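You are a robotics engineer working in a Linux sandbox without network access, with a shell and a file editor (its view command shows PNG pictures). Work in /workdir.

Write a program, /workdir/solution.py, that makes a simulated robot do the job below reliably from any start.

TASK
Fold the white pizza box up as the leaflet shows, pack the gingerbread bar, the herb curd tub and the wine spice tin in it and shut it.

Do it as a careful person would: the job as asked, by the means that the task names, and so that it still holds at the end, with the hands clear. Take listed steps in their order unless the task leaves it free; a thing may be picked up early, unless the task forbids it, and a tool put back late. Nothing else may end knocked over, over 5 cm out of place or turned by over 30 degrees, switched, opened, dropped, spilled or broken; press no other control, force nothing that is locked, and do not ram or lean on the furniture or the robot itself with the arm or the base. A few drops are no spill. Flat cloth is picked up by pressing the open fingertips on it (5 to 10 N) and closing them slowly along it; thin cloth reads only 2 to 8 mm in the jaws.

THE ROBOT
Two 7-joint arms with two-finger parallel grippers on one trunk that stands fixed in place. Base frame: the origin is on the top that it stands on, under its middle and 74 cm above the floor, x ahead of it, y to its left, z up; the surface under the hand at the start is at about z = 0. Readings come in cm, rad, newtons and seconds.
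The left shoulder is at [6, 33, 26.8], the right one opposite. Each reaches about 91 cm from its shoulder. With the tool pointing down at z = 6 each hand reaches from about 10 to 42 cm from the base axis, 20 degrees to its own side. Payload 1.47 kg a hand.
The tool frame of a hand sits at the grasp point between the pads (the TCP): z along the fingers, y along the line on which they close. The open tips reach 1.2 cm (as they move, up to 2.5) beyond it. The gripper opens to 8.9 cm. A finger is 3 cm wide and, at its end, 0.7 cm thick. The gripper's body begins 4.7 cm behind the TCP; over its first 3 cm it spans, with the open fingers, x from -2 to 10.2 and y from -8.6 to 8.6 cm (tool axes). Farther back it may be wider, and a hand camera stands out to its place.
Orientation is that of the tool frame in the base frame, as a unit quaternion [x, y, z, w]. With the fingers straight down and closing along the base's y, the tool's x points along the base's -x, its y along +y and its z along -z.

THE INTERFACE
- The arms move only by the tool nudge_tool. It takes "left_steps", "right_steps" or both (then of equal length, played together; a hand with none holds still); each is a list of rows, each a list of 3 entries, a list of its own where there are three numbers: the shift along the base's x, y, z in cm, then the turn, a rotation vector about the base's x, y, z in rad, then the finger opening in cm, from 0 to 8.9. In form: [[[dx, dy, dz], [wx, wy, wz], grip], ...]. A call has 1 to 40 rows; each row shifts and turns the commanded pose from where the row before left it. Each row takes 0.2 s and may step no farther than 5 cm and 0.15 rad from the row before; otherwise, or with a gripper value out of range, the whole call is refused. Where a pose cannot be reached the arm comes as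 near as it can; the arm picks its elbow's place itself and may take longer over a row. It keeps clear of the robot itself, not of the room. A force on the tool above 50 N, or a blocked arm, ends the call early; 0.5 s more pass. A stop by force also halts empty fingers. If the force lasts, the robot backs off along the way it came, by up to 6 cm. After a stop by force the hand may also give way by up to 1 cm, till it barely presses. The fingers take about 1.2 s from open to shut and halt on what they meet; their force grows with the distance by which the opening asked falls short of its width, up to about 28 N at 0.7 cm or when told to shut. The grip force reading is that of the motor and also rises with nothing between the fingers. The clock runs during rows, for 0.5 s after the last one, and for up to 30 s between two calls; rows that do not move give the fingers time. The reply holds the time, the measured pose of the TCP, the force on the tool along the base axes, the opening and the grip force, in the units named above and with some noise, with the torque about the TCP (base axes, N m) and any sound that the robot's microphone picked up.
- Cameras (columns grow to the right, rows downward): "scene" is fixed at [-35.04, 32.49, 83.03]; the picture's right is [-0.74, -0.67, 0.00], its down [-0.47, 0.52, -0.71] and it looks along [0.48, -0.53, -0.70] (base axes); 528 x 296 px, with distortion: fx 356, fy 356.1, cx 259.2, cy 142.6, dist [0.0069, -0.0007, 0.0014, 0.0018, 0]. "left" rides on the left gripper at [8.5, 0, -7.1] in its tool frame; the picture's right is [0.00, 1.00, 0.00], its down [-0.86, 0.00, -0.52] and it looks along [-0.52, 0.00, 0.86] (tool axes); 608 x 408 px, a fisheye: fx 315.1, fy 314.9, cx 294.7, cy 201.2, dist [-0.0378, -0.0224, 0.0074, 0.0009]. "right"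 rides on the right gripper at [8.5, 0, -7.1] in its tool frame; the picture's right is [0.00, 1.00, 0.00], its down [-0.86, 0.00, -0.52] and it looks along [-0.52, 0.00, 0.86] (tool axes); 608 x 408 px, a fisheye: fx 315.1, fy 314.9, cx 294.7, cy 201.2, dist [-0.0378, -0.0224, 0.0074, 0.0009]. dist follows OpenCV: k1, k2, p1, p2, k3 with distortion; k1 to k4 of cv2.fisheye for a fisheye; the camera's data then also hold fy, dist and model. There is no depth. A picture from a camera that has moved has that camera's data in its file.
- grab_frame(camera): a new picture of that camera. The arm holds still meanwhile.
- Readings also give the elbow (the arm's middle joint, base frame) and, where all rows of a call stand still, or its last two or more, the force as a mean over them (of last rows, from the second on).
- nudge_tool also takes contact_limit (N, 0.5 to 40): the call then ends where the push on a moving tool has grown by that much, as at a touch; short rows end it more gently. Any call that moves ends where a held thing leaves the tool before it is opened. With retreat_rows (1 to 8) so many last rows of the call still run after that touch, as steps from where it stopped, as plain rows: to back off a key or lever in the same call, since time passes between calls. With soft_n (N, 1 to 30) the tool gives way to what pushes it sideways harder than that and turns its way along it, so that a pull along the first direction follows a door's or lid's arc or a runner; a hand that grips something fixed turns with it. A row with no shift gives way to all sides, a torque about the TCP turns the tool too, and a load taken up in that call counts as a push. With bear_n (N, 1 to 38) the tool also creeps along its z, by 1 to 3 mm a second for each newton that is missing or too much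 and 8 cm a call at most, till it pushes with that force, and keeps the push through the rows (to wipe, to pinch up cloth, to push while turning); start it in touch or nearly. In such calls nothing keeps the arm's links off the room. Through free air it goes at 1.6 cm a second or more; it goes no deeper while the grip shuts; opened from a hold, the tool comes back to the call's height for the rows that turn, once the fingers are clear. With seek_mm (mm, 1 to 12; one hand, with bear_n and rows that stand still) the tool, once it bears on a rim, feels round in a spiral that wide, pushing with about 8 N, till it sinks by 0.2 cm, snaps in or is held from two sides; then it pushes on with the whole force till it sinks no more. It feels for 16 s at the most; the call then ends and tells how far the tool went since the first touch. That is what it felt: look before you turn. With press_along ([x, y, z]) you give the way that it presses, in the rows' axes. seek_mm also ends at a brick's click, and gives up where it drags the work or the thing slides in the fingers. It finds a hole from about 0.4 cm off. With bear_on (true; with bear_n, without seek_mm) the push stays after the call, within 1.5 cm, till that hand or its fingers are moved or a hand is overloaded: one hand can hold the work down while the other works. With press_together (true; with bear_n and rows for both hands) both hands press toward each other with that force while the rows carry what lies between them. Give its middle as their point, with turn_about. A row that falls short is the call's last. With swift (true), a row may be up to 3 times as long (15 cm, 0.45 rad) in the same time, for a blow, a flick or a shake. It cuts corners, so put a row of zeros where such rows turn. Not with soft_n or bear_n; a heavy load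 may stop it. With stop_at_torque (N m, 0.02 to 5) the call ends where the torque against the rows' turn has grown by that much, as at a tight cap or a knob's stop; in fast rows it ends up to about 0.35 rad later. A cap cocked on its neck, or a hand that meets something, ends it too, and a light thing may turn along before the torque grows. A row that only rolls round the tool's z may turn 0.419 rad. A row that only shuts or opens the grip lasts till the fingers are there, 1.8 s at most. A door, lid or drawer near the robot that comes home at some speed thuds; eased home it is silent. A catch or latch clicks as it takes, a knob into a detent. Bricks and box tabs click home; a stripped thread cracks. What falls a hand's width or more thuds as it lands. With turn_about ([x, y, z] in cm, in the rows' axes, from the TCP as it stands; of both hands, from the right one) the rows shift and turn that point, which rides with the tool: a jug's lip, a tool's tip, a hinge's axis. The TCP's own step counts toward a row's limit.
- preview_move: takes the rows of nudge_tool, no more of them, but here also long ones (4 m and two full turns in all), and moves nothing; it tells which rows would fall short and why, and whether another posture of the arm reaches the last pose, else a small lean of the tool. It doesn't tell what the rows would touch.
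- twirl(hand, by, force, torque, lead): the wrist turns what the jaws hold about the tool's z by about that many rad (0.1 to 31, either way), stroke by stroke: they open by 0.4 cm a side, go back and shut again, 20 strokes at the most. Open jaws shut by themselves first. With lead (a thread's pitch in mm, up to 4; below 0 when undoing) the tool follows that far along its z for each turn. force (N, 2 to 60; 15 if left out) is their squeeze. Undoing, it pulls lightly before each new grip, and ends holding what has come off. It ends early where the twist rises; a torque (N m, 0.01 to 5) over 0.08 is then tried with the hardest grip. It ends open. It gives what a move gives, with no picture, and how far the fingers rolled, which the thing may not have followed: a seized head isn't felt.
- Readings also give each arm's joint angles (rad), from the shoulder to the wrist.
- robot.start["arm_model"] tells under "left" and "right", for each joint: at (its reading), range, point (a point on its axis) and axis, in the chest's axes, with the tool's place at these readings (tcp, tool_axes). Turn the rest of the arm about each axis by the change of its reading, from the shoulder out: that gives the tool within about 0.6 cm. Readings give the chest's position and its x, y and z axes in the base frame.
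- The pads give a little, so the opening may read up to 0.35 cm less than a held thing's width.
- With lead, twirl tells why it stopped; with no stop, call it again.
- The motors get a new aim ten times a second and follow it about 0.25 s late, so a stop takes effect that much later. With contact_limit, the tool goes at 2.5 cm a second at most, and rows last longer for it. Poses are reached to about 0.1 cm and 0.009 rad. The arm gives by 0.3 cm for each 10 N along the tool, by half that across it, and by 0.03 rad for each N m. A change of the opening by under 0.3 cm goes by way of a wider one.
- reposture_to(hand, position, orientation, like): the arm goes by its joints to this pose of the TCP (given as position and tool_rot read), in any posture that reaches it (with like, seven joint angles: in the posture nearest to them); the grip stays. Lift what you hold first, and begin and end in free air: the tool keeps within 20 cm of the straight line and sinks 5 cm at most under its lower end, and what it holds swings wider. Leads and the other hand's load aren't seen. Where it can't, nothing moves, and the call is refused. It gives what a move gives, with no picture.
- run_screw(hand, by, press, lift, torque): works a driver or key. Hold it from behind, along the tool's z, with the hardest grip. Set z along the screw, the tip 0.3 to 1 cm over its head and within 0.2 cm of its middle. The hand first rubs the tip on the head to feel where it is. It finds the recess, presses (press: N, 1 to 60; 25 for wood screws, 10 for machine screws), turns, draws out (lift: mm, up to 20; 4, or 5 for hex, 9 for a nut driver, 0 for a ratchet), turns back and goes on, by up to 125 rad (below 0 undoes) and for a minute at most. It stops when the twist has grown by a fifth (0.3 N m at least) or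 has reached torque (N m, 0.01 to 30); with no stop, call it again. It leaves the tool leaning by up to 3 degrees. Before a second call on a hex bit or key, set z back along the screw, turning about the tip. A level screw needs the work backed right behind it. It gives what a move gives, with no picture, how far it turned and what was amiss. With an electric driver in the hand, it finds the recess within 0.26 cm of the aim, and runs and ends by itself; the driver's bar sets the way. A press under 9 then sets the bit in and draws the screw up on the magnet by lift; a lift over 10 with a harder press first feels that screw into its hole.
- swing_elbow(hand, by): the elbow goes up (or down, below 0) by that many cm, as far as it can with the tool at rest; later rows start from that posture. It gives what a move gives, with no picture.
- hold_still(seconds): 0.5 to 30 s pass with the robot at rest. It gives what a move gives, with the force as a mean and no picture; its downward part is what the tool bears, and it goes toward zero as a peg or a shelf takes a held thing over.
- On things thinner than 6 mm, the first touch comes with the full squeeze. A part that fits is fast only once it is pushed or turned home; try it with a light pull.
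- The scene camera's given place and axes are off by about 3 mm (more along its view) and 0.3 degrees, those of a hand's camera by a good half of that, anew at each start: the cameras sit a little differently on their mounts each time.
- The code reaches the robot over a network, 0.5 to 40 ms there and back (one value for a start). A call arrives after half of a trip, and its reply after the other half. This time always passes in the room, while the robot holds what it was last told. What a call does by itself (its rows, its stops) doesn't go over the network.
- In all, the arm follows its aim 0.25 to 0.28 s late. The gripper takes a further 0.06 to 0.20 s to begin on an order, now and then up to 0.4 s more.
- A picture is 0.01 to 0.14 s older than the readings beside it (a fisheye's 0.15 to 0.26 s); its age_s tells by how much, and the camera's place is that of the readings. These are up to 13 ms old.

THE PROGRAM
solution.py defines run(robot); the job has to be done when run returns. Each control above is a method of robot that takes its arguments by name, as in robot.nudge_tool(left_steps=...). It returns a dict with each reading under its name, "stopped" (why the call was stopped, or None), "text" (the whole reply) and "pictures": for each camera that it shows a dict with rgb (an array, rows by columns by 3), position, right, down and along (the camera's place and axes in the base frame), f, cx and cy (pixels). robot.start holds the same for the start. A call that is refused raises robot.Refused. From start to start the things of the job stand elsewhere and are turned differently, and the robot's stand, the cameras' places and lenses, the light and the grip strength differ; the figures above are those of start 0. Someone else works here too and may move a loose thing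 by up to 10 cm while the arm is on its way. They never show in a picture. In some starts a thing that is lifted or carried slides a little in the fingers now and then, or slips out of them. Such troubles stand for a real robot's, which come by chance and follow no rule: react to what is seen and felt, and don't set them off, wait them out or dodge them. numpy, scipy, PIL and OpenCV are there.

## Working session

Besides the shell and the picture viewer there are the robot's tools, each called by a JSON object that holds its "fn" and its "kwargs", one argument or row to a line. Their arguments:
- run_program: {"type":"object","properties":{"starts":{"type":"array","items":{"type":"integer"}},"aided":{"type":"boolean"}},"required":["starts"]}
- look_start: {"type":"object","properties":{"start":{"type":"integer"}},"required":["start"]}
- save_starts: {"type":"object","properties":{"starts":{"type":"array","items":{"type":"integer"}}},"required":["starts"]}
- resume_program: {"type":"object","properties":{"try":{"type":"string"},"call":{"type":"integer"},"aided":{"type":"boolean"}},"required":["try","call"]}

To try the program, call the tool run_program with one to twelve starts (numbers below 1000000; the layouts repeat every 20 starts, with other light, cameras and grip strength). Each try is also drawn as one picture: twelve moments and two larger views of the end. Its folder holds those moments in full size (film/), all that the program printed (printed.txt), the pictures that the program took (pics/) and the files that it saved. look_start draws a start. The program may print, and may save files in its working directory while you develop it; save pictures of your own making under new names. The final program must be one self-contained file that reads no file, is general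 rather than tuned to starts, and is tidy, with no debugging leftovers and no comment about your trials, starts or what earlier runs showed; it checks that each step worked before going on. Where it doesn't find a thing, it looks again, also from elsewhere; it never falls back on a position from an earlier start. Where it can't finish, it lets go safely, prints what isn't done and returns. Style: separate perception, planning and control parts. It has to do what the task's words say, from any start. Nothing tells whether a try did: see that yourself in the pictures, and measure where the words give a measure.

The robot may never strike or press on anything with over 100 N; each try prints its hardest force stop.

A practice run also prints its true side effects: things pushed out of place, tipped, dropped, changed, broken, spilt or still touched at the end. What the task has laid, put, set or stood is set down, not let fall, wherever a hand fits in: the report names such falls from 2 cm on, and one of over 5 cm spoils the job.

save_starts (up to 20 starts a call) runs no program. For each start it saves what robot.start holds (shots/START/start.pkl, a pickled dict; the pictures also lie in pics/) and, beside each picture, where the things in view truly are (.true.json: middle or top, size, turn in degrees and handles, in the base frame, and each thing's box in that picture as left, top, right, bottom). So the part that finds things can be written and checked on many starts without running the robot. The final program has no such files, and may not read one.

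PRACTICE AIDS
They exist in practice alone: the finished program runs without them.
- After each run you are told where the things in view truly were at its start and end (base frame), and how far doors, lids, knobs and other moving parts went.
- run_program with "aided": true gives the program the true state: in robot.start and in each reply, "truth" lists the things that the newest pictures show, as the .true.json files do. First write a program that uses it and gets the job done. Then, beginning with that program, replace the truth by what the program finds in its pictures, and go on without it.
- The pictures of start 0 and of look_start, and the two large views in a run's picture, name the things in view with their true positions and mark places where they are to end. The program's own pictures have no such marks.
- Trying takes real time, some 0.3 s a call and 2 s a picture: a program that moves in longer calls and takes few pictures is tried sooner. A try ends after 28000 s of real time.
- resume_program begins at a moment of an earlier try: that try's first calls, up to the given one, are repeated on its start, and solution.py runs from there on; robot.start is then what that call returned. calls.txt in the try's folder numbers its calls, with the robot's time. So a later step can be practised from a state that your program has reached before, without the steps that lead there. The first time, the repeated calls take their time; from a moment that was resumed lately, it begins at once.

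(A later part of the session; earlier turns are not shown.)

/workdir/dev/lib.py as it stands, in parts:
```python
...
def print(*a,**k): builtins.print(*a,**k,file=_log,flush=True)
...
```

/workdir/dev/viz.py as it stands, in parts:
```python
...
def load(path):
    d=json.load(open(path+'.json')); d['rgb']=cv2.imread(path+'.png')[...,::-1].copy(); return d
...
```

View /workdir/tmp/a.png

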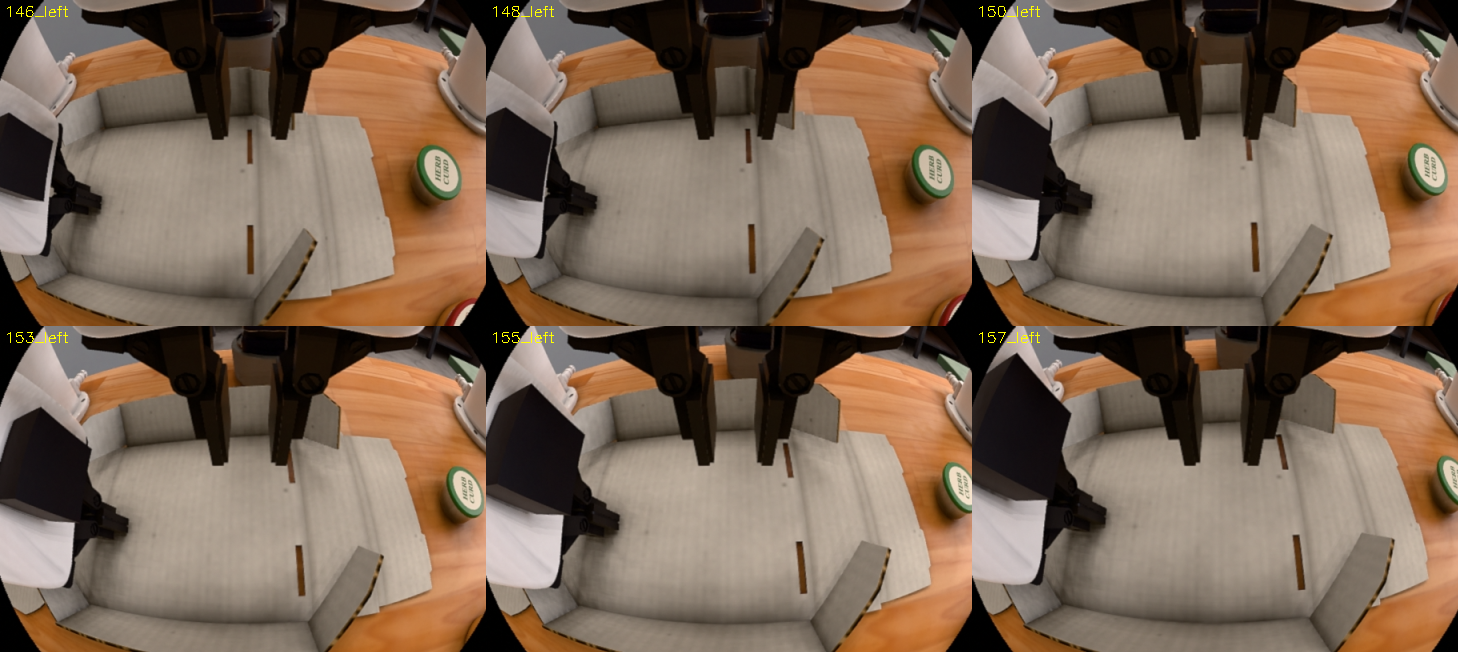

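```bash
cd /workdir; cat dev/lib.py dev/prim.py
```

```text
import numpy as np, cv2, pickle, json, time
from scipy.spatial.transform import Rotation as Rot, Slerp
np.set_printoptions(precision=2,suppress=True,linewidth=200)
import builtins
_log=open('log.txt','w'); _all=open('all.txt','w')
def print(*a,**k): builtins.print(*a,**k,file=_log,flush=True)
rad=np.radians; deg=np.degrees
HANDS=('left','right')
def V(*a): return np.array(a,float)
def unit(a): a=np.asarray(a,float); return a/np.linalg.norm(a)
def tool(z, x):
    z=unit(z); x=np.array(x,float); x=unit(x-z*(x@z))
    return Rot.from_matrix(np.column_stack([x,np.cross(z,x),z]))
def rv(axis,a): return Rot.from_rotvec(unit(axis)*rad(a))
def rodr(a,t):
    K=np.array([[0,-a[2],a[1]],[a[2],0,-a[0]],[-a[1],a[0],0]])
    return np.eye(3)+np.sin(t)*K+(1-np.cos(t))*K@K
class Arm:
    def __init__(s,m,chest):
        s.at=np.array(m['at']); s.rng=np.array(m['range']); s.pt=np.array(m['point'])+chest
        s.ax=np.array([unit(a) for a in m['axis']]); s.tcp=np.array(m['tcp'])+chest; s.R0=Rot.from_matrix(np.array(m['tool_axes']).T).as_matrix()
    def fk(s,q):
        R=np.eye(3); t=np.zeros(3); P=[];A=[]
        for i in range(7):
            P.append(R@s.pt[i]+t); A.append(R@s.ax[i])
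            Q=rodr(s.ax[i],q[i]-s.at[i]); t=t+R@(s.pt[i]-Q@s.pt[i]); R=R@Q
        return R@s.tcp+t,R@s.R0,np.array(P),np.array(A)
    def ik(s,p,R,q,ref=None,it=60):
        q=np.array(q,float); Rm=R.as_matrix()
        for k in range(it):
            t,M,P,A=s.fk(q)
            e=np.r_[(p-t)/30,Rot.from_matrix(Rm@M.T).as_rotvec()]
            J=np.vstack([np.cross(A,t-P).T/30,A.T])
            Ji=J.T@np.linalg.inv(J@J.T+1e-4*np.eye(6))
            dq=Ji@e
            if ref is not None and k<it-8:
                g=np.zeros(7); g[2]=-q[2]*.6; g[4]=-q[4]*.1
                dq+=(np.eye(7)-Ji@J)@g
            dq*=min(1,.4/np.abs(dq).max()) if np.abs(dq).max()>0 else 1
            q=np.clip(q+dq,s.rng[:,0]+.03,s.rng[:,1]-.03)
            if ref is None and np.abs(e).max()<1e-4: break
        return q,np.abs(e).max()
    def natural(s,p,R):
        w=p-24*R.apply([0,0,1])-s.pt[0]; az=np.arctan2(w[1],w[0]); x=R.apply([1,0,0])
        j7=(np.arctan2(x[1],x[0])-az+np.pi)%(2*np.pi)-np.pi
        best=None
        for d in (0,2*np.pi*-np.sign(j7)):
            q0=V(az*s.ax[0][2],0,0,1.0,0,1.0,np.clip((j7+d)*s.s7,-3,3))
            q,e=s.ik(p,R,q0,ref=1)
            c=e*100+abs(q[2])
            if best is None or c<best[0]: best=(c,q,e)
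            if e<1e-3 and abs(q[2])<.2: break
        return best[1:]
class Bot:
    def __init__(s,robot):
        s.r=robot; s.last=robot.start; s.T={}; s.n=0
        s.grip={h:min(8.9,max(0,robot.start[h+'_width'])) for h in HANDS}
        am=robot.start.get('arm_model') or ARM_MODEL
        s.arm={h:Arm(am[h],V(0,0,26.8)) for h in HANDS}
        for a in s.arm.values():
            a.s7=np.sign(a.fk(V(0,0,0,1,0,1,0))[3][6][2])
        s.cmd={h:s.pose(h) for h in HANDS}
        s.note(robot.start)
    def note(s,r):
        s.n+=1
        _all.write('#%d\n%s\n'%(s.n-1,r['text'])); _all.flush()
        if 'left_position' in r: s.last=r
        if 'truth' in r:
            s.fresh=[]
            for t in r['truth']:
                n=t['name'].replace('white pizza box ','').replace('white pizza box','box'); s.T[n]=t; s.fresh.append(n)
        return r
    def pose(s,h): return np.array(s.last[h+'_position']),Rot.from_quat(s.last[h+'_tool_rot'])
    def force(s,h): return np.array(s.last[h+'_ft_force'])
    def extra(s):
        return [l for l in s.last['text'].split('\n') if not any(l.startswith(k) for k in('time_s','left_','right_','chest')) and 'joints allow' not in l]
    def angles(s):
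        ab=lambda n:''.join(w[0] for w in n.split()).upper()+('d' if n=='lid' else '')
        return ' '.join(f"{ab(n)}={s.T[n]['now']:.0f}" for n in sorted(s.fresh) if 'now' in s.T[n])+' box %s %s t%s'%(s.T['box']['centre'],s.T['box']['yaw'],s.T['box']['tilt'])
    def path(s,h,wps,step=3.0,ang=0.12):
        p0,R0=s.cmd[h]; g0=s.grip[h]; rows=[]
        for w in wps:
            p,R,g=(list(w)+[None]*2)[:3]; R=R0 if R is None else R; g=g0 if g is None else g
            p=p0 if p is None else np.array(p,float)
            d=p-p0; v=(R*R0.inv()).as_rotvec()
            n=int(max(1,np.ceil(np.linalg.norm(d)/step),np.ceil(np.linalg.norm(v)/ang)))
            rows+=[[list(d/n),list(v/n),float(g)]]*n
            p0,R0,g0=p,R,g
        return rows,(p0,R0),g0
    def move(s,step=3.0,ang=0.12,tag='',quiet=False,**kw):
        P={h:s.path(h,kw.pop(h),step,ang) for h in HANDS if h in kw}
        free=kw.pop('free',False)
        n=max(len(v[0]) for v in P.values())
        rows={h:v[0]+[[[0,0,0],[0,0,0],float(v[2])]]*(n-len(v[0])) for h,v in P.items()}
        bad=False
        for i in range(0,n,40):
            s.note(s.r.nudge_tool(**{h+'_steps':r[i:i+40] for h,r in rows.items()},**kw))
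            bad=bool(s.last['stopped']) or 'out of reach' in s.last['text']
            if bad: break
        if s.last['stopped']: s.cmd={h:s.pose(h) for h in HANDS}
        if free and 'held thing left' in (s.last['stopped'] or ''):
            return s.move(step,ang,tag,quiet,**{h:[(v[1][0],v[1][1],v[2])] for h,v in P.items()},**kw)
        for h,v in P.items():
            s.grip[h]=v[2]
            s.cmd[h]=s.pose(h) if (bad or 'bear_n' in kw or 'soft_n' in kw or MEASURED) else v[1]
            if not quiet or bad or 'heard' in s.last['text'] or 'click' in s.last['text']: print(f'#{s.n-1} {tag} {h[0]}',s.inbox(h),'e%.2f'%np.linalg.norm(s.pose(h)[0]-v[1][0]),'F',np.round(s.B.inv().apply(s.force(h)),1),'w',s.last[h+'_width'],'| o',np.round(s.B.inv().apply(s.force(HANDS[h=='left'])),0),'STOP' if s.last['stopped'] else '',[e[:130] for e in s.extra() if 'as much as was asked' not in e and 'stops so far' not in e] or '')
        return s.last
    def touch(s,h,d=(0,0,-3),lim=3):
        s.move(**{h:[(s.cmd[h][0]+V(*d),)]},contact_limit=lim,step=.15,tag='touch')
    def press(s,h,d=.45):
        s.move(**{h:[(s.cmd[h][0]-V(0,0,d),)]+[(None,)]*2},step=.05,tag='press')
    def bear(s,h,n,rows=6):
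        s.move(**{h:[(None,)]*rows},bear_n=n,bear_on=True,tag='bear')
    def ang(s,*names): return ' '.join(f"{n}={s.T[n]['now']:.1f}" if n in s.fresh else n+'=?' for n in names)+' box %s %s t%s'%(s.T['box']['centre'],s.T['box']['yaw'],s.T['box']['tilt'])
    def repost(s,h,p,R):
        q,e=s.arm[h].natural(np.array(p,float),R)
        s.note(s.r.reposture_to(hand=h,position=list(map(float,p)),orientation=list(R.as_quat()),like=list(q)))
        s.cmd[h]=s.pose(h)
        print(f'#{s.n-1} repost',h,'e %.3f'%e,np.array(s.last[h+'_joint angles']))
    def look(s,c):
        r=s.note(s.r.grab_frame(camera=c)); return r['pictures'][c]
    def boxframe(s):
        b=s.T['box']; yaw=b['yaw']
        M={'left side':(-8.12,0),'right side':(8.12,0),'front wall':(0,-8.65),'back wall':(0,8.65)}
        A=[(0,0)]+[M[n] for n in M if n in s.fresh]; Q=[b['centre'][:2]]+[s.T[n]['pivot'][:2] for n in M if n in s.fresh]
        A=np.array(A,float); Q=np.array(Q); a=A-A.mean(0); q=Q-Q.mean(0)
        ys=[yaw]
        if len(A)>2: ys+=[yaw+(deg(np.arctan2((a[:,0]*q[:,1]-a[:,1]*q[:,0]).sum(),(a*q).sum()))-yaw+180)%360-180]*2
        s.B=rv([0,0,1],np.mean(ys)); s.o=V(*Q.mean(0),0)-s.B.apply(V(*A.mean(0),0))
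    def inbox(s,h): return s.B.inv().apply(s.pose(h)[0]-s.o)
    def W(s,*p): return s.o+s.B.apply(V(*p) if len(p)==3 else np.array(p[0],float))
MEASURED=False
def tiplen(g): return float(np.interp(g,[0,2,4,6,7.5,8.9],[2.44,2.52,2.43,2.1,1.72,1.23]))

ARM_MODEL= {'left': {'at': [0.60598, 0.3269, 0.20752, 1.67587, -0.07261, 1.14616, -2.3089], 'range': [[-3.05433, 3.05433], [-2.02458, 2.05949], [-3.05433, 3.05433], [-0.05236, 3.15905], [-3.05433, 3.05433], [-1.65806, 3.10669], [-3.05433, 3.05433]], 'point': [[6.0, 33.0, 0.0], [6.0, 33.0, 0.0], [13.73, 27.64, 27.75], [17.12, 23.98, 26.1], [40.68, -1.08, 19.04], [40.68, -1.08, 19.04], [45.79, -6.71, 9.34]], 'axis': [[0.0, 0.0, -1.0], [0.5696, 0.8219, 0.0], [-0.264, 0.1829, -0.947], [0.7177, 0.6932, -0.0662], [-0.6131, 0.6741, 0.4119], [0.7398, 0.6729, 0.0], [0.0, 0.0, 1.0]], 'slides': [False, False, False, False, False, False, False], 'tcp': [45.79, -6.71, -5.64], 'tool_axes': [[-1.0, 0.0, 0.0], [0.0, 1.0, 0.0], [0.0, 0.0, -1.0]]}, 'right': {'at': [-0.91926, -0.59428, 0.42778, 2.28499, 0.23859, 1.41197, 2.54486], 'range': [[-3.05433, 3.05433], [-2.02458, 2.05949], [-3.05433, 3.05433], [-0.05236, 3.15905], [-3.05433, 3.05433], [-1.65806, 3.10669], [-3.05433, 3.05433]], 'point': [[6.0, -33.0, 0.0], [6.0, -33.0, 0.0], [-3.95, -19.95, 24.28], [0.18, -21.78, 26.95], [30.17, -39.93, 28.99], [30.17, -39.93, 28.99], [36.47, -44.2, 19.3]], 'axis': [[0.0, 0.0, 1.0], [0.7952, 0.6063, 0.0], [-0.3395, 0.4453, 0.8285], [0.5152, 0.825, -0.2323], [0.8171, -0.5546, -0.1577], [0.5618, 0.8273, 0.0012], [0.0011, 0.0007, -1.0]], 'slides': [False, False, False, False, False, False, False], 'tcp': [36.49, -44.19, 4.32], 'tool_axes': [[-1.0, -0.0003, -0.0011], [-0.0003, 1.0, 0.0007], [0.0011, 0.0007, -1.0]]}}
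Z=V(0,0,1); X=V(1,0,0); Y=V(0,1,0)
STILL=[(None,)]*2
BASE={'left':V(6,33,0),'right':V(6,-33,0)}
def other(h): return HANDS[h=='left']
def fbox(b,h): return b.B.inv().apply(b.force(h))
def tippose(b,P,Rb,g,toward=None):
    """TCP pose that puts the tip (middle, or the pad edge of the finger on side `toward`) at box point P."""
    y=0 if toward is None else np.sign(Rb.apply([0,1,0])@toward)*g/2
    return (b.W(np.array(P,float)-Rb.apply([0,y,tiplen(g)])),b.B*Rb,g)
def tipnow(b,h,toward=None):
    p,R=b.pose(h); R=b.B.inv()*R; g=b.last[h+'_width']
    y=0 if toward is None else np.sign(R.apply([0,1,0])@toward)*g/2
    return b.inbox(h)+R.apply([0,y,tiplen(g)])
def down(cam,lean=(0,0,0)):
    """tool down, camera toward cam, body leaning by the vector lean (degrees)"""
    R=tool([0,0,-1],cam); lean=np.array(lean,float)
    return R if not lean.any() else rv(np.cross(Z,lean),np.linalg.norm(lean))*R
def pressed(b,h,P,Rb,g,depth):
    low=1.5*abs(Rb.apply(X)[2])+(g/2+.7)*abs(Rb.apply(Y)[2])
    p,R,g=tippose(b,(P[0],P[1],.3+low-depth),Rb,g)
    return (p+.3*max(depth,0)*unit((BASE[h]-p)*V(1,1,0)),R,g)
def hold(b,h,P,Rb,g=0,N=22):
    b.move(**{h:[pressed(b,h,P,Rb,g,-max(1,tipnow(b,h)[2]-.5)),pressed(b,h,P,Rb,g,-.5)]},quiet=True)
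    d=N/55
    for k in range(4):
        b.move(**{h:[pressed(b,h,P,Rb,g,d)]+STILL},step=.12,quiet=True)
        f=b.force(h)[2]
        if f>N*.87: break
        d+=(N-f)/35
    print('hold',h,P,'d %.2f'%d,fbox(b,h),np.array(b.last[h+'_joint angles']))
def rise(b,h,z=8,g=None):
    p=b.cmd[h][0].copy(); p[2]=z; b.move(**{h:[(p,None,g)]},quiet=True,free=True)
def joints(b): print('   q',np.array(b.last['left_joint angles']),np.array(b.last['right_joint angles']))
def drag(b,c,yaw,PL=(0,-11),PR=(0,4),g=2):
    Rb=b.B.inv()*down(X); P={'left':PL,'right':PR}
    b.move(**{h:[tippose(b,(*P[h],max(1,tipnow(b,h)[2])),Rb,g),tippose(b,(*P[h],.7),Rb,g)] for h in HANDS},quiet=True)
    b.move(**{h:[pressed(b,h,P[h],Rb,g,.55)]+STILL for h in HANDS},step=.1,tag='dragpress')
    b.o=V(*c,0); b.B=rv(Z,yaw); Rb=b.B.inv()*down(X)
    E={h:pressed(b,h,P[h],Rb,g,.55) for h in HANDS}
    E={h:(e[0]+.6*unit(e[0]-b.cmd[h][0]),e[1],g) for h,e in E.items()}
    n=int(max(np.linalg.norm(E[h][0]-b.cmd[h][0]) for h in HANDS)/.7)+1
    b.move(**{h:[(b.cmd[h][0]+(E[h][0]-b.cmd[h][0])*k/n,) for k in range(1,n+1)] for h in HANDS},tag='drag')
    b.move(**{h:[(b.cmd[h][0]+V(0,0,12),)] for h in HANDS},quiet=True,free=True)
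def peel(b,h,H,out,L,Rb,g,pre,top,name):
    """friction lift of a flat panel's edge; H hinge point (box frame, z=0)"""
    def at(r,a): return tippose(b,H+r*(np.cos(rad(a))*out+np.sin(rad(a))*Z)-.05*Z,Rb,g,out)
    b.move(**{h:[tippose(b,H+(L+.7)*out+Z*max(1,tipnow(b,h)[2]),Rb,g,out),tippose(b,H+(L+.7)*out+Z*.5,Rb,g,out)]},quiet=True)
    b.move(**{h:[at(L+.7,0)]},step=.15,quiet=True)
    b.move(**{h:[at(L-pre,0)]+[at(L-pre-.15*k/5,top*k/5) for k in range(1,6)]},step=.6,tag='peel')
    print('  ',b.ang(name))
    b.move(**{h:[at(L+.3,top),tippose(b,H+(L+.8)*out+Z*L*np.sin(rad(top)),Rb,g,out)]},step=.6,quiet=True)
    print('  ',b.ang(name))
def side(b,sg,yp,yf,hp,hf,lean):
    h='left' if sg>0 else 'right'; o=other(h); name='left side' if sg<0 else 'right side'
    out=V(sg,0,0); g=2.5; Rb=down(Y*sg,out*6); H=V(sg*8.1,yp,0); Rh=down(-Y*sg,-out*lean)
    hold(b,o,hp,Rh,0,26)
    peel(b,h,H,out,4.85,Rb,g,.9,36,name); joints(b)
    if hf!=hp: rise(b,o,3.7); hold(b,o,hf,Rh,0,16)
    H=V(sg*8.1,yf,0); Rb=down(Y*sg,out*10)
    def P(x,z): return tippose(b,H+x*out+z*Z,Rb,g,out)
    def A(a,r=3.8): return P(r*np.cos(rad(a))+.15*np.sin(rad(a)),.15+r*np.sin(rad(a))-.15*np.cos(rad(a)))
    b.move(**{h:[P(5.7,2),P(5.6,.25)]},step=1.5,quiet=True)
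    b.move(**{h:[P(4.6,.25),P(4.0,1.2),P(3.3,2.2),P(2.2,3.0)]+[A(a) for a in (75,90,105,120,130,139)]+STILL},step=.6,tag='fold')
    print('  ',b.ang(name)); joints(b)
    b.move(**{h:[A(a) for a in (125,110,95,80,65)]+[P(2.2,7)]},step=1,quiet=True)
    print('  ',b.ang(name))
def ear(b,h,sx,sy,cam,top=112):
    name=('left' if sx<0 else 'right')+(' front ear' if sy<0 else ' back ear')
    H=V(sx*9.2,sy*8.35,0); Rb=down(cam)
    def A(a,z=2.8,r=4.0):
        d=np.cos(rad(a))*sy*Y-np.sin(rad(a))*sx*X; n=np.sin(rad(a))*sy*Y+np.cos(rad(a))*sx*X
        ext=abs(n@Rb.apply(X))*1.5+abs(n@Rb.apply(Y))*.7+.15
        return tippose(b,H+r*d+ext*n+z*Z,Rb,0)
    b.move(**{h:[A(-25,7.5),A(-25)]},quiet=True)
    b.move(**{h:[A(a) for a in np.linspace(-10,top,9)]},step=1,tag='ear')
    print('  ',b.ang(name,name.split()[0]+' side')); joints(b)
    b.move(**{h:[A(a) for a in np.linspace(top-15,45,4)]+[A(45,8)]},step=1.5,quiet=True)
    print('  ',b.ang(name,name.split()[0]+' side'))
def slide(b,h,P,Rb,c,N=7):
    hold(b,h,P,Rb,0,N); d=V(*c,0)-b.o
    b.move(**{h:[(b.cmd[h][0]+d+.3*unit(d),)]},step=.4,bear_n=N,tag='slide')
    rise(b,h,14)
def front(b):
    h='left'; out=-Y; g=5; Rb=down(-X,out*6.5); H=V(0,-8.65,0); L=10.05
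    def P(x,z): return tippose(b,H+x*out+z*Z,Rb,g,out)
    def A(a,r,m): return P(r*np.cos(rad(a)),.15+r*np.sin(rad(a))-m)
    b.move(left=[P(L+.9,max(1,tipnow(b,h)[2])),P(L+.9,.5)],quiet=True)
    b.move(left=[P(L+.9,.03)],step=.15,quiet=True)
    b.move(left=[P(L-.45,.03)]+STILL,step=.4,tag='seat'); e=(tipnow(b,h,out)-H)@out; print('edge',e)
    b.move(left=[A(a,L-.45,.2) for a in (6,12,18,24,30,36,42)],step=1.2,tag='peel'); print(b.angles())
    b.move(left=[P(L+.9,6),P(L+.9,.3)],step=1.5,quiet=True); print(b.angles())
    Rb=down(-X,out*4)
    def P(x,z): return tippose(b,H+x*out+z*Z,Rb,2 if z>6 else 5,out)
    b.move(left=[P(L+.9,.3)]+STILL,quiet=True)
    b.move(left=[P(L-.45,.3)]+[A(a,L-.35,1.2) for a in (15,22,29,36,43,50)],step=1.2,tag='raise'); print(b.angles())
    for w in ((57,64,71),(78,85),(92,),(99,)):
        b.move(left=[A(a,L-.35,1.2) for a in w]+STILL,step=.7,tag='raise'); b.look('left'); print(b.angles())
    for w in ((-2.7,8),(-3.6,7.2),(-4.2,6.2)):
        b.move(left=[P(*w)]+STILL,step=.5,tag='roll'); b.look('left'); print(b.angles())
```

```bash
cd /workdir; ls runs; sed -n '/^def run/,$p' runs/022_start1/solution.py; echo ------; sed -n '/^def run/,$p' runs/021_start1/solution.py; echo -----; sed -n '/^def run/,$p' runs/023_start1/solution.py; echo ----;  sed -n '/^def run/,$p' runs/026_start1/solution.py; cat dev/l.sh dev/m.sh dev/mont.py dev/rd.py
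```

```text
002_start6
003_start6
004_start6
005_start6
006_start6
007_start6
008_start6
009_start6
010_start6
011_start6
012_start6
013_start6
014_start6
015_start6
016_start6
017_start8
018_start6
019_start6
020_start1
021_start1
022_start1
023_start1
024_start1
025_start1
026_start1
def run(robot):
    b=Bot(robot); b.look('right'); b.boxframe()
    b.move(right=[(V(28,-14,18),)],left=[(V(10,-5,20),),(V(20,12,20),)],quiet=True)
    b.repost('right',V(24,-14,18),down(X)); b.repost('left',V(20,8,18),down(X))
    b.move(left=[(b.W(0,-6,12),)],right=[(V(26,-18,18),)],quiet=True)
    slide(b,'left',(0,-6),down(-X),(21,0))
    b.move(left=[(V(22,12,16),)],right=[(V(22,-6,16),)],quiet=True)
    b.look('left'); b.boxframe(); print(b.angles())
    hold(b,'right',(0,6.5),down(-X),0,10)
    ear(b,'left',-1,-1,-X); ear(b,'left',1,-1,-X)
    b.look('left'); rise(b,'right',12)
    b.move(right=[(b.W(-3,12,16),)],left=[(b.W(0,-6.5,12),)],quiet=True)
    b.look('right'); b.boxframe(); print(b.angles())
    hold(b,'left',(0,-5.5),down(-X),0,10)
    ear(b,'right',-1,1,-X); ear(b,'right',1,1,-X)
    rise(b,'right',18)
    b.look('right'); b.boxframe(); print(b.angles())
------
def run(robot):
    b=Bot(robot)
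    b.move(right=[(b.cmd['right'][0]*V(1,1,0)+V(0,0,34),)],left=[(b.cmd['left'][0]*V(1,1,0)+V(0,0,34),)],quiet=True)
    b.move(right=[(V(30,-18,34),)],left=[(V(30,18,34),)],quiet=True)
    b.repost('right',V(22,-14,22),down(X)); b.repost('left',V(22,8,22),down(X))
    b.look('right'); b.boxframe(); print(b.angles())
    drag(b,(20,-4),180,(-3,-11),(-3,4))
    b.move(right=[(V(28,-16,18),)],left=[(V(20,12,18),)],quiet=True)
    b.repost('right',V(30,-14,18),down(Y)); b.repost('left',V(18,8,18),down(-Y))
    b.look('right'); b.boxframe(); print(b.angles())
    b.move(right=[(b.W(-11.5,1,10),)],left=[(b.W(3,-1,10),)],quiet=True)
    side(b,-1,0,3,(2.5,0),(5,-3),8)
    b.move(left=[(b.cmd['left'][0]+V(0,0,10),)],quiet=True,free=True)
    b.move(left=[(b.W(11,4.5,12),b.B*down(Y,X*6))],right=[(b.W(-4,2,12),b.B*down(-Y,-X*20))],quiet=True)
    b.look('right'); b.boxframe(); print(b.angles())
    side(b,1,4.5,4.5,(-1,3),(-3,0),20)
    rise(b,'left',16); rise(b,'right',14)
    b.look('right'); b.boxframe(); print(b.angles())
-----
def run(robot):
    b=Bot(robot); b.look('right'); b.boxframe()
    b.move(right=[(V(28,-20,18),)],quiet=True)
    rise(b,'left',4)
    slide(b,'left',(0,-4),down(-X),(20.5,-9))
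    b.move(left=[(V(21,10,14),)],quiet=True)
    b.repost('right',V(24,-16,14),down(-Y,X*15))
    b.look('right'); b.boxframe(); print(b.angles())
    Rh=down(Y,-X*15)
    hold(b,'right',(-1,7),Rh,0,20)
    P,A=front(b)
    for w in ([A(60),A(70)],[A(80),A(90)],[A(100)],[P(-2.6,8.6)],[P(-3.7,7.8)],[P(-4.3,6.8)]):
        b.move(left=w+STILL,step=.6,tag='raise'); b.look('right'); print(b.angles())
    b.move(left=[P(-3.7,7.8),P(-2.6,8.6),A(90),A(70),A(60,12)],step=1,tag='back'); b.look('right'); print(b.angles())
----
def run(robot):
    b=Bot(robot); b.look('left'); b.boxframe()
    front(b)
#!/bin/bash
d=$(ls -d /workdir/runs/* | tail -1); [ -n "$1" ] && d=$(ls -d /workdir/runs/$(printf %03d $1)_*)
echo $d; cat $(find $d -name log.txt) | cut -c1-${2:-200} | sed 's/  */ /g; s/\[ /[/g'; tail -20 $d/printed.txt
#!/bin/bash
cd /workdir; python3 dev/mont.py $(ls runs | tail -1 | cut -c1-3 | sed 's/^0*//') "$@"
import sys,cv2,numpy as np,glob,os
# usage: mont.py run scale cols names...
run=glob.glob('/workdir/runs/%03d_*'%int(sys.argv[1]))[0]; sc=float(sys.argv[2]); cols=int(sys.argv[3])
fs=[f for f in sorted(glob.glob(run+'/pics/*.png')) if not os.path.basename(f).startswith('000')]
if len(sys.argv)>4:
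    if sys.argv[4]=='film': fs=sorted(glob.glob(run+'/film/*.png')); sel=sys.argv[5:]
    elif sys.argv[4]=='own': fs=sorted(f for f in glob.glob(run+'/*.png')+glob.glob(run+'/*/*.png') if '/pics/' not in f and '/film' not in f); sel=sys.argv[5:]
    else: sel=sys.argv[4:]
    if sel: fs=[fs[int(i)] for i in sel]
ims=[]
for f in fs:
    im=cv2.imread(f)
    if f.endswith(('_left.png','_right.png')) and '/pics/' in f: im=cv2.rotate(im,cv2.ROTATE_180)
    im=cv2.resize(im,None,fx=sc,fy=sc,interpolation=cv2.INTER_CUBIC if sc>1 else cv2.INTER_AREA)
    cv2.putText(im,os.path.basename(f)[:-4],(4,16),0,.5,(0,255,255),1); ims.append(im)
h=max(i.shape[0] for i in ims); w=max(i.shape[1] for i in ims)
ims=[cv2.copyMakeBorder(i,0,h-i.shape[0],0,w-i.shape[1],0) for i in ims]
while len(ims)%cols: ims.append(np.zeros_like(ims[0]))
cv2.imwrite('/workdir/tmp/a.png',np.vstack([np.hstack(ims[i:i+cols]) for i in range(0,len(ims),cols)]))
print(len(fs),'pictures')
import sys,glob,re
d=glob.glob('/workdir/runs/%03d_*'%int(sys.argv[1]))[0]
for blk in open(d+'/all.txt').read().split('#')[1:]:
    n=int(blk.split('\n')[0])
    if int(sys.argv[2])<=n<=int(sys.argv[3]):
        print(n,' '.join(l.replace('left_','l').replace('right_','r').replace('ft_force','F').replace('position','p').replace('torque','M').replace('width','w').replace('grasp_force','g').replace(': ','=').replace(', ',',') for l in blk.split('\n') if re.match(r'time|(left|right)_(ft_force|position|torque|width|grasp_f)',l)))
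```

View /workdir/start0/pics/000_scene.png

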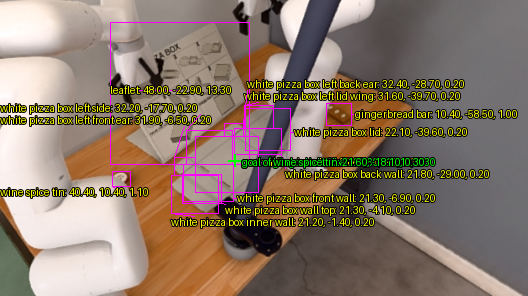

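```bash
cd /workdir; cat runs/023_start1/log.txt | tail -40 | cut -c1-220; ls runs/023_start1 runs/023_start1/film; python3 -c "
import json
print(json.dumps(json.load(open('shots/1/pics/000_scene.true.json')))[:5000])"; ls shots/1 shots/1/pics
```

```text
hold left (0, -4) d 0.13 [ 4.06 -2.44 13.4 ] [ 0.93  0.04  0.21  2.7  -0.03  0.4   1.22]
#6 slide l [0.45 2.56 2.72] e0.22 F [ 0.1 -3.5  9.3] w 0.0 | o [ 0. -0. -0.]  
#9 repost right e 0.000 [ 0.62 -0.49  0.    2.74  0.17  1.11  2.1 ]
BW=0 FW=0 IW=-0 LBE=55 LFE=56 LLW=0 LS=62 Ld=-0 RBE=56 RFE=57 RS=61 WT=0 box [20.6, -6.3, 0.2] -176.0 t0
hold right (-1, 7) d 0.92 [ 3.76  0.75 20.3 ] [ 0.69 -0.09  0.09  2.82  0.31  0.64  2.02]
#17 peel l [  0.07 -15.27   7.52] e0.31 F [-1.2 -6.7  2.2] w 3.12 | o [ 2.  3. 21.]  
   front wall=11.4 box [20.6, -6.4, 0.1] -176.0 t0
   front wall=-0.0 box [20.6, -6.3, 0.1] -176.0 t0
   q [ 0.92 -0.56  0.08  3.04  0.14  0.61  0.95] [ 0.69 -0.09  0.09  2.82  0.3   0.64  2.02]
#20 raise l [ -0.05 -13.09   9.4 ] e0.23 F [-0.  -0.3 -0.1] w 3.01 | o [ 3.  3. 21.]  
BW=0 FW=-0 IW=-2 LBE=55 LFE=56 LLW=0 LS=62 Ld=-0 RBE=56 RFE=57 RS=61 WT=9 box [20.6, -6.4, 0.1] -176.0 t0
#21 raise l [ -0.09 -10.36  10.94] e0.26 F [ 0.   0.2 -0.1] w 3.01 | o [ 3.  3. 20.]  
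BW=0 FW=-0 IW=-2 LBE=55 LFE=56 LLW=0 LS=62 Ld=-0 RBE=56 RFE=57 RLW=0 RS=61 WT=9 box [20.6, -6.4, 0.1] -176.0 t0
#23 raise l [-0.02 -7.32 11.58] e0.15 F [-0.5  0.2  0.9] w 3.01 | o [ 2.  4. 21.]  
BW=0 FW=-0 IW=-2 LBE=55 LFE=56 LLW=0 LS=62 Ld=-0 RBE=56 RFE=57 RLW=0 RS=61 WT=9 box [20.6, -6.4, 0.1] -176.0 t0
#25 raise l [ 0.06 -5.7  11.41] e0.20 F [-0.5  0.5 -0.4] w 3.01 | o [ 2.  3. 21.]  
BW=0 FW=-0 IW=-2 LBE=55 LFE=56 LLW=0 LS=62 Ld=-0 RBE=56 RFE=57 RLW=0 RS=61 WT=9 box [20.6, -6.4, 0.1] -176.0 t0
#27 raise l [-0.   -4.68 11.06] e0.12 F [ 0.3 -0.3  0.4] w 3.01 | o [ 2.  2. 20.]  
BW=0 FW=-0 IW=-2 LBE=55 LFE=56 LLW=0 LS=62 Ld=-0 RBE=56 RFE=57 RLW=0 RS=61 WT=9 box [20.6, -6.4, 0.1] -176.0 t0
#29 raise l [ 0.07 -3.57 10.18] e0.21 F [0.5 0.3 0.3] w 3.01 | o [ 2.  4. 19.]  
BW=0 FW=-0 IW=-2 LBE=55 LFE=56 LLW=0 LS=62 Ld=-0 RBE=56 RFE=57 RLW=0 RS=61 WT=9 box [20.6, -6.4, 0.1] -176.0 t0
#31 raise l [ 0.03 -2.97  9.17] e0.21 F [ 0.7 -0.  -0.5] w 3.01 | o [ 3.  2. 21.]  
BW=0 FW=-0 IW=-2 LBE=55 LFE=56 LLW=0 LS=62 Ld=-0 RBE=56 RFE=57 RLW=0 RS=61 WT=9 box [20.6, -6.4, 0.1] -176.0 t0
#33 back l [ -0.03 -13.31  12.87] e0.25 F [-0.8 -1.1 -0.9] w 3.01 | o [ 2.  3. 20.]  
BW=0 FW=-0 IW=-2 LBE=55 LFE=56 LLW=0 LS=62 Ld=-0 RBE=56 RFE=57 RLW=0 RS=61 WT=9 box [20.6, -6.4, 0.1] -176.0 t0
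runs/023_start1:
all.txt
calls.txt
film
film.png
log.txt
pics
printed.txt
solution.py

runs/023_start1/film:
00_93s.png
01_99s.png
02_113s.png
03_120s.png
04_127s.png
05_144s.png
06_153s.png
07_172s.png
08_181s.png
09_191s.png
10_214s.png
11_214s.png
{"time_s": 0.0, "things": [{"name": "white pizza box", "centre": [16.6, -8.4, 0.2], "size": [16.3, 17.3, 0.3], "yaw": -174.0, "tilt": 0, "foot_top_z": [0.0, 0.3], "box": [232, 149, 300, 211]}, {"name": "gingerbread bar", "centre": [33.4, -47.8, 1.0], "size": [10.0, 4.5, 2.0], "yaw": 51.0, "tilt": 0, "foot_top_z": [0.0, 2.0], "box": [350, 97, 383, 121]}, {"name": "white pizza box inside", "top": [16.7, -8.6, 0.3], "size": [13.6, 13.6], "yaw": -174.0}, {"name": "herb curd tub", "centre": [19.0, 18.1, 1.3], "size": [5.5, 5.5, 2.5], "yaw": 158.0, "tilt": 0, "foot_top_z": [0.0, 2.5], "box": [172, 180, 190, 198]}, {"name": "wine spice tin", "centre": [33.4, 19.9, 1.1], "size": [5.3, 5.3, 2.2], "yaw": -19.0, "tilt": 0, "foot_top_z": [0.0, 2.2], "box": [162, 140, 180, 158]}, {"name": "leaflet", "centre": [49.8, -11.4, 13.3], "size": [42.0, 19.3, 26.5], "yaw": -93.0, "tilt": 0, "foot_top_z": [0.0, 26.5], "box": [183, 20, 319, 122]}, {"name": "white pizza box left front ear", "centre": [26.0, 3.9, 0.2], "handles": [[24.8, 6.1, 0.2]], "moves": "turns", "axis": [0.99, 0.1, 0.0], "pivot": [26.3, 1.0, 0.2], "now": -0.0, "shut_open": [90.0, 0.0], "box": [213, 153, 233, 169]}, {"name": "white pizza box left lid wing", "centre": [28.4, -29.2, 0.2], "handles": [[29.9, -30.2, 0.2]], "moves": "turns", "axis": [0.1, -0.99, 0.0], "pivot": [26.6, -29.1, 0.2], "now": 0.0, "shut_open": [90.0, 0.0], "box": [298, 123, 340, 145]}, {"name": "white pizza box left back ear", "centre": [28.3, -18.2, 0.2], "handles": [[27.5, -20.4, 0.2]], "moves": "turns",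 "axis": [-0.99, -0.1, 0.0], "pivot": [28.1, -15.5, 0.2], "now": 0.0, "shut_open": [90.0, 0.0], "box": [277, 134, 297, 148]}, {"name": "white pizza box left side", "centre": [27.1, -7.3, 0.2], "moves": "turns", "axis": [0.1, -0.99, 0.0], "pivot": [24.7, -7.5, 0.2], "now": 0.0, "shut_open": [90.0, 0.0], "box": [229, 137, 282, 164]}, {"name": "white pizza box lid", "centre": [18.9, -29.9, 0.2], "moves": "turns", "axis": [-0.99, -0.1, 0.0], "pivot": [18.0, -21.8, 0.2], "now": 0.0, "shut_open": [90.0, 0.0], "box": [297, 132, 356, 190]}, {"name": "white pizza box back wall", "centre": [17.8, -19.4, 0.2], "moves": "turns", "axis": [-0.99, -0.1, 0.0], "pivot": [17.5, -17.0, 0.2], "now": -0.0, "shut_open": [90.0, 0.0], "box": [283, 145, 315, 196]}, {"name": "white pizza box lid flap", "centre": [19.9, -39.9, 0.2], "handles": [[20.1, -41.2, 0.2]], "moves": "turns", "axis": [-0.99, -0.1, 0.0], "pivot": [19.7, -38.0, 0.2], "now": 0.0, "shut_open": [90.0, 0.0], "box": [342, 133, 364, 164]}, {"name": "white pizza box front wall", "centre": [15.5, 2.6, 0.2], "moves": "turns", "axis": [0.99, 0.1, 0.0], "pivot": [15.7, 0.2, 0.2], "now": -0.0, "shut_open": [90.0, 0.0], "box": [218, 165, 247, 219]}, {"name": "white pizza box wall top", "centre": [15.2, 5.4, 0.2], "moves": "turns", "axis": [0.99, 0.1, 0.0], "pivot": [15.2, 5.0, 0.2], "now": -0.0, "shut_open": [90.0, 0.0], "box": [216, 170, 232, 218]}, {"name": "white pizza box inner wall", "centre": [14.9, 8.0, 0.2], "handles": [[14.8, 9.6, 0.2]], "moves": "turns", "axis": [0.99, 0.1, 0.0], "pivot": [15.2, 5.7, 0.2], "now": 0.0, "shut_open": [90.0, 0.0], "box": [203, 171, 231, 222]}]}
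shots/1:
pics
start.pkl

shots/1/pics:
000_left.json
000_left.png
000_left.true.json
000_right.json
000_right.png
000_right.true.json
000_scene.json
000_scene.png
000_scene.true.json
```

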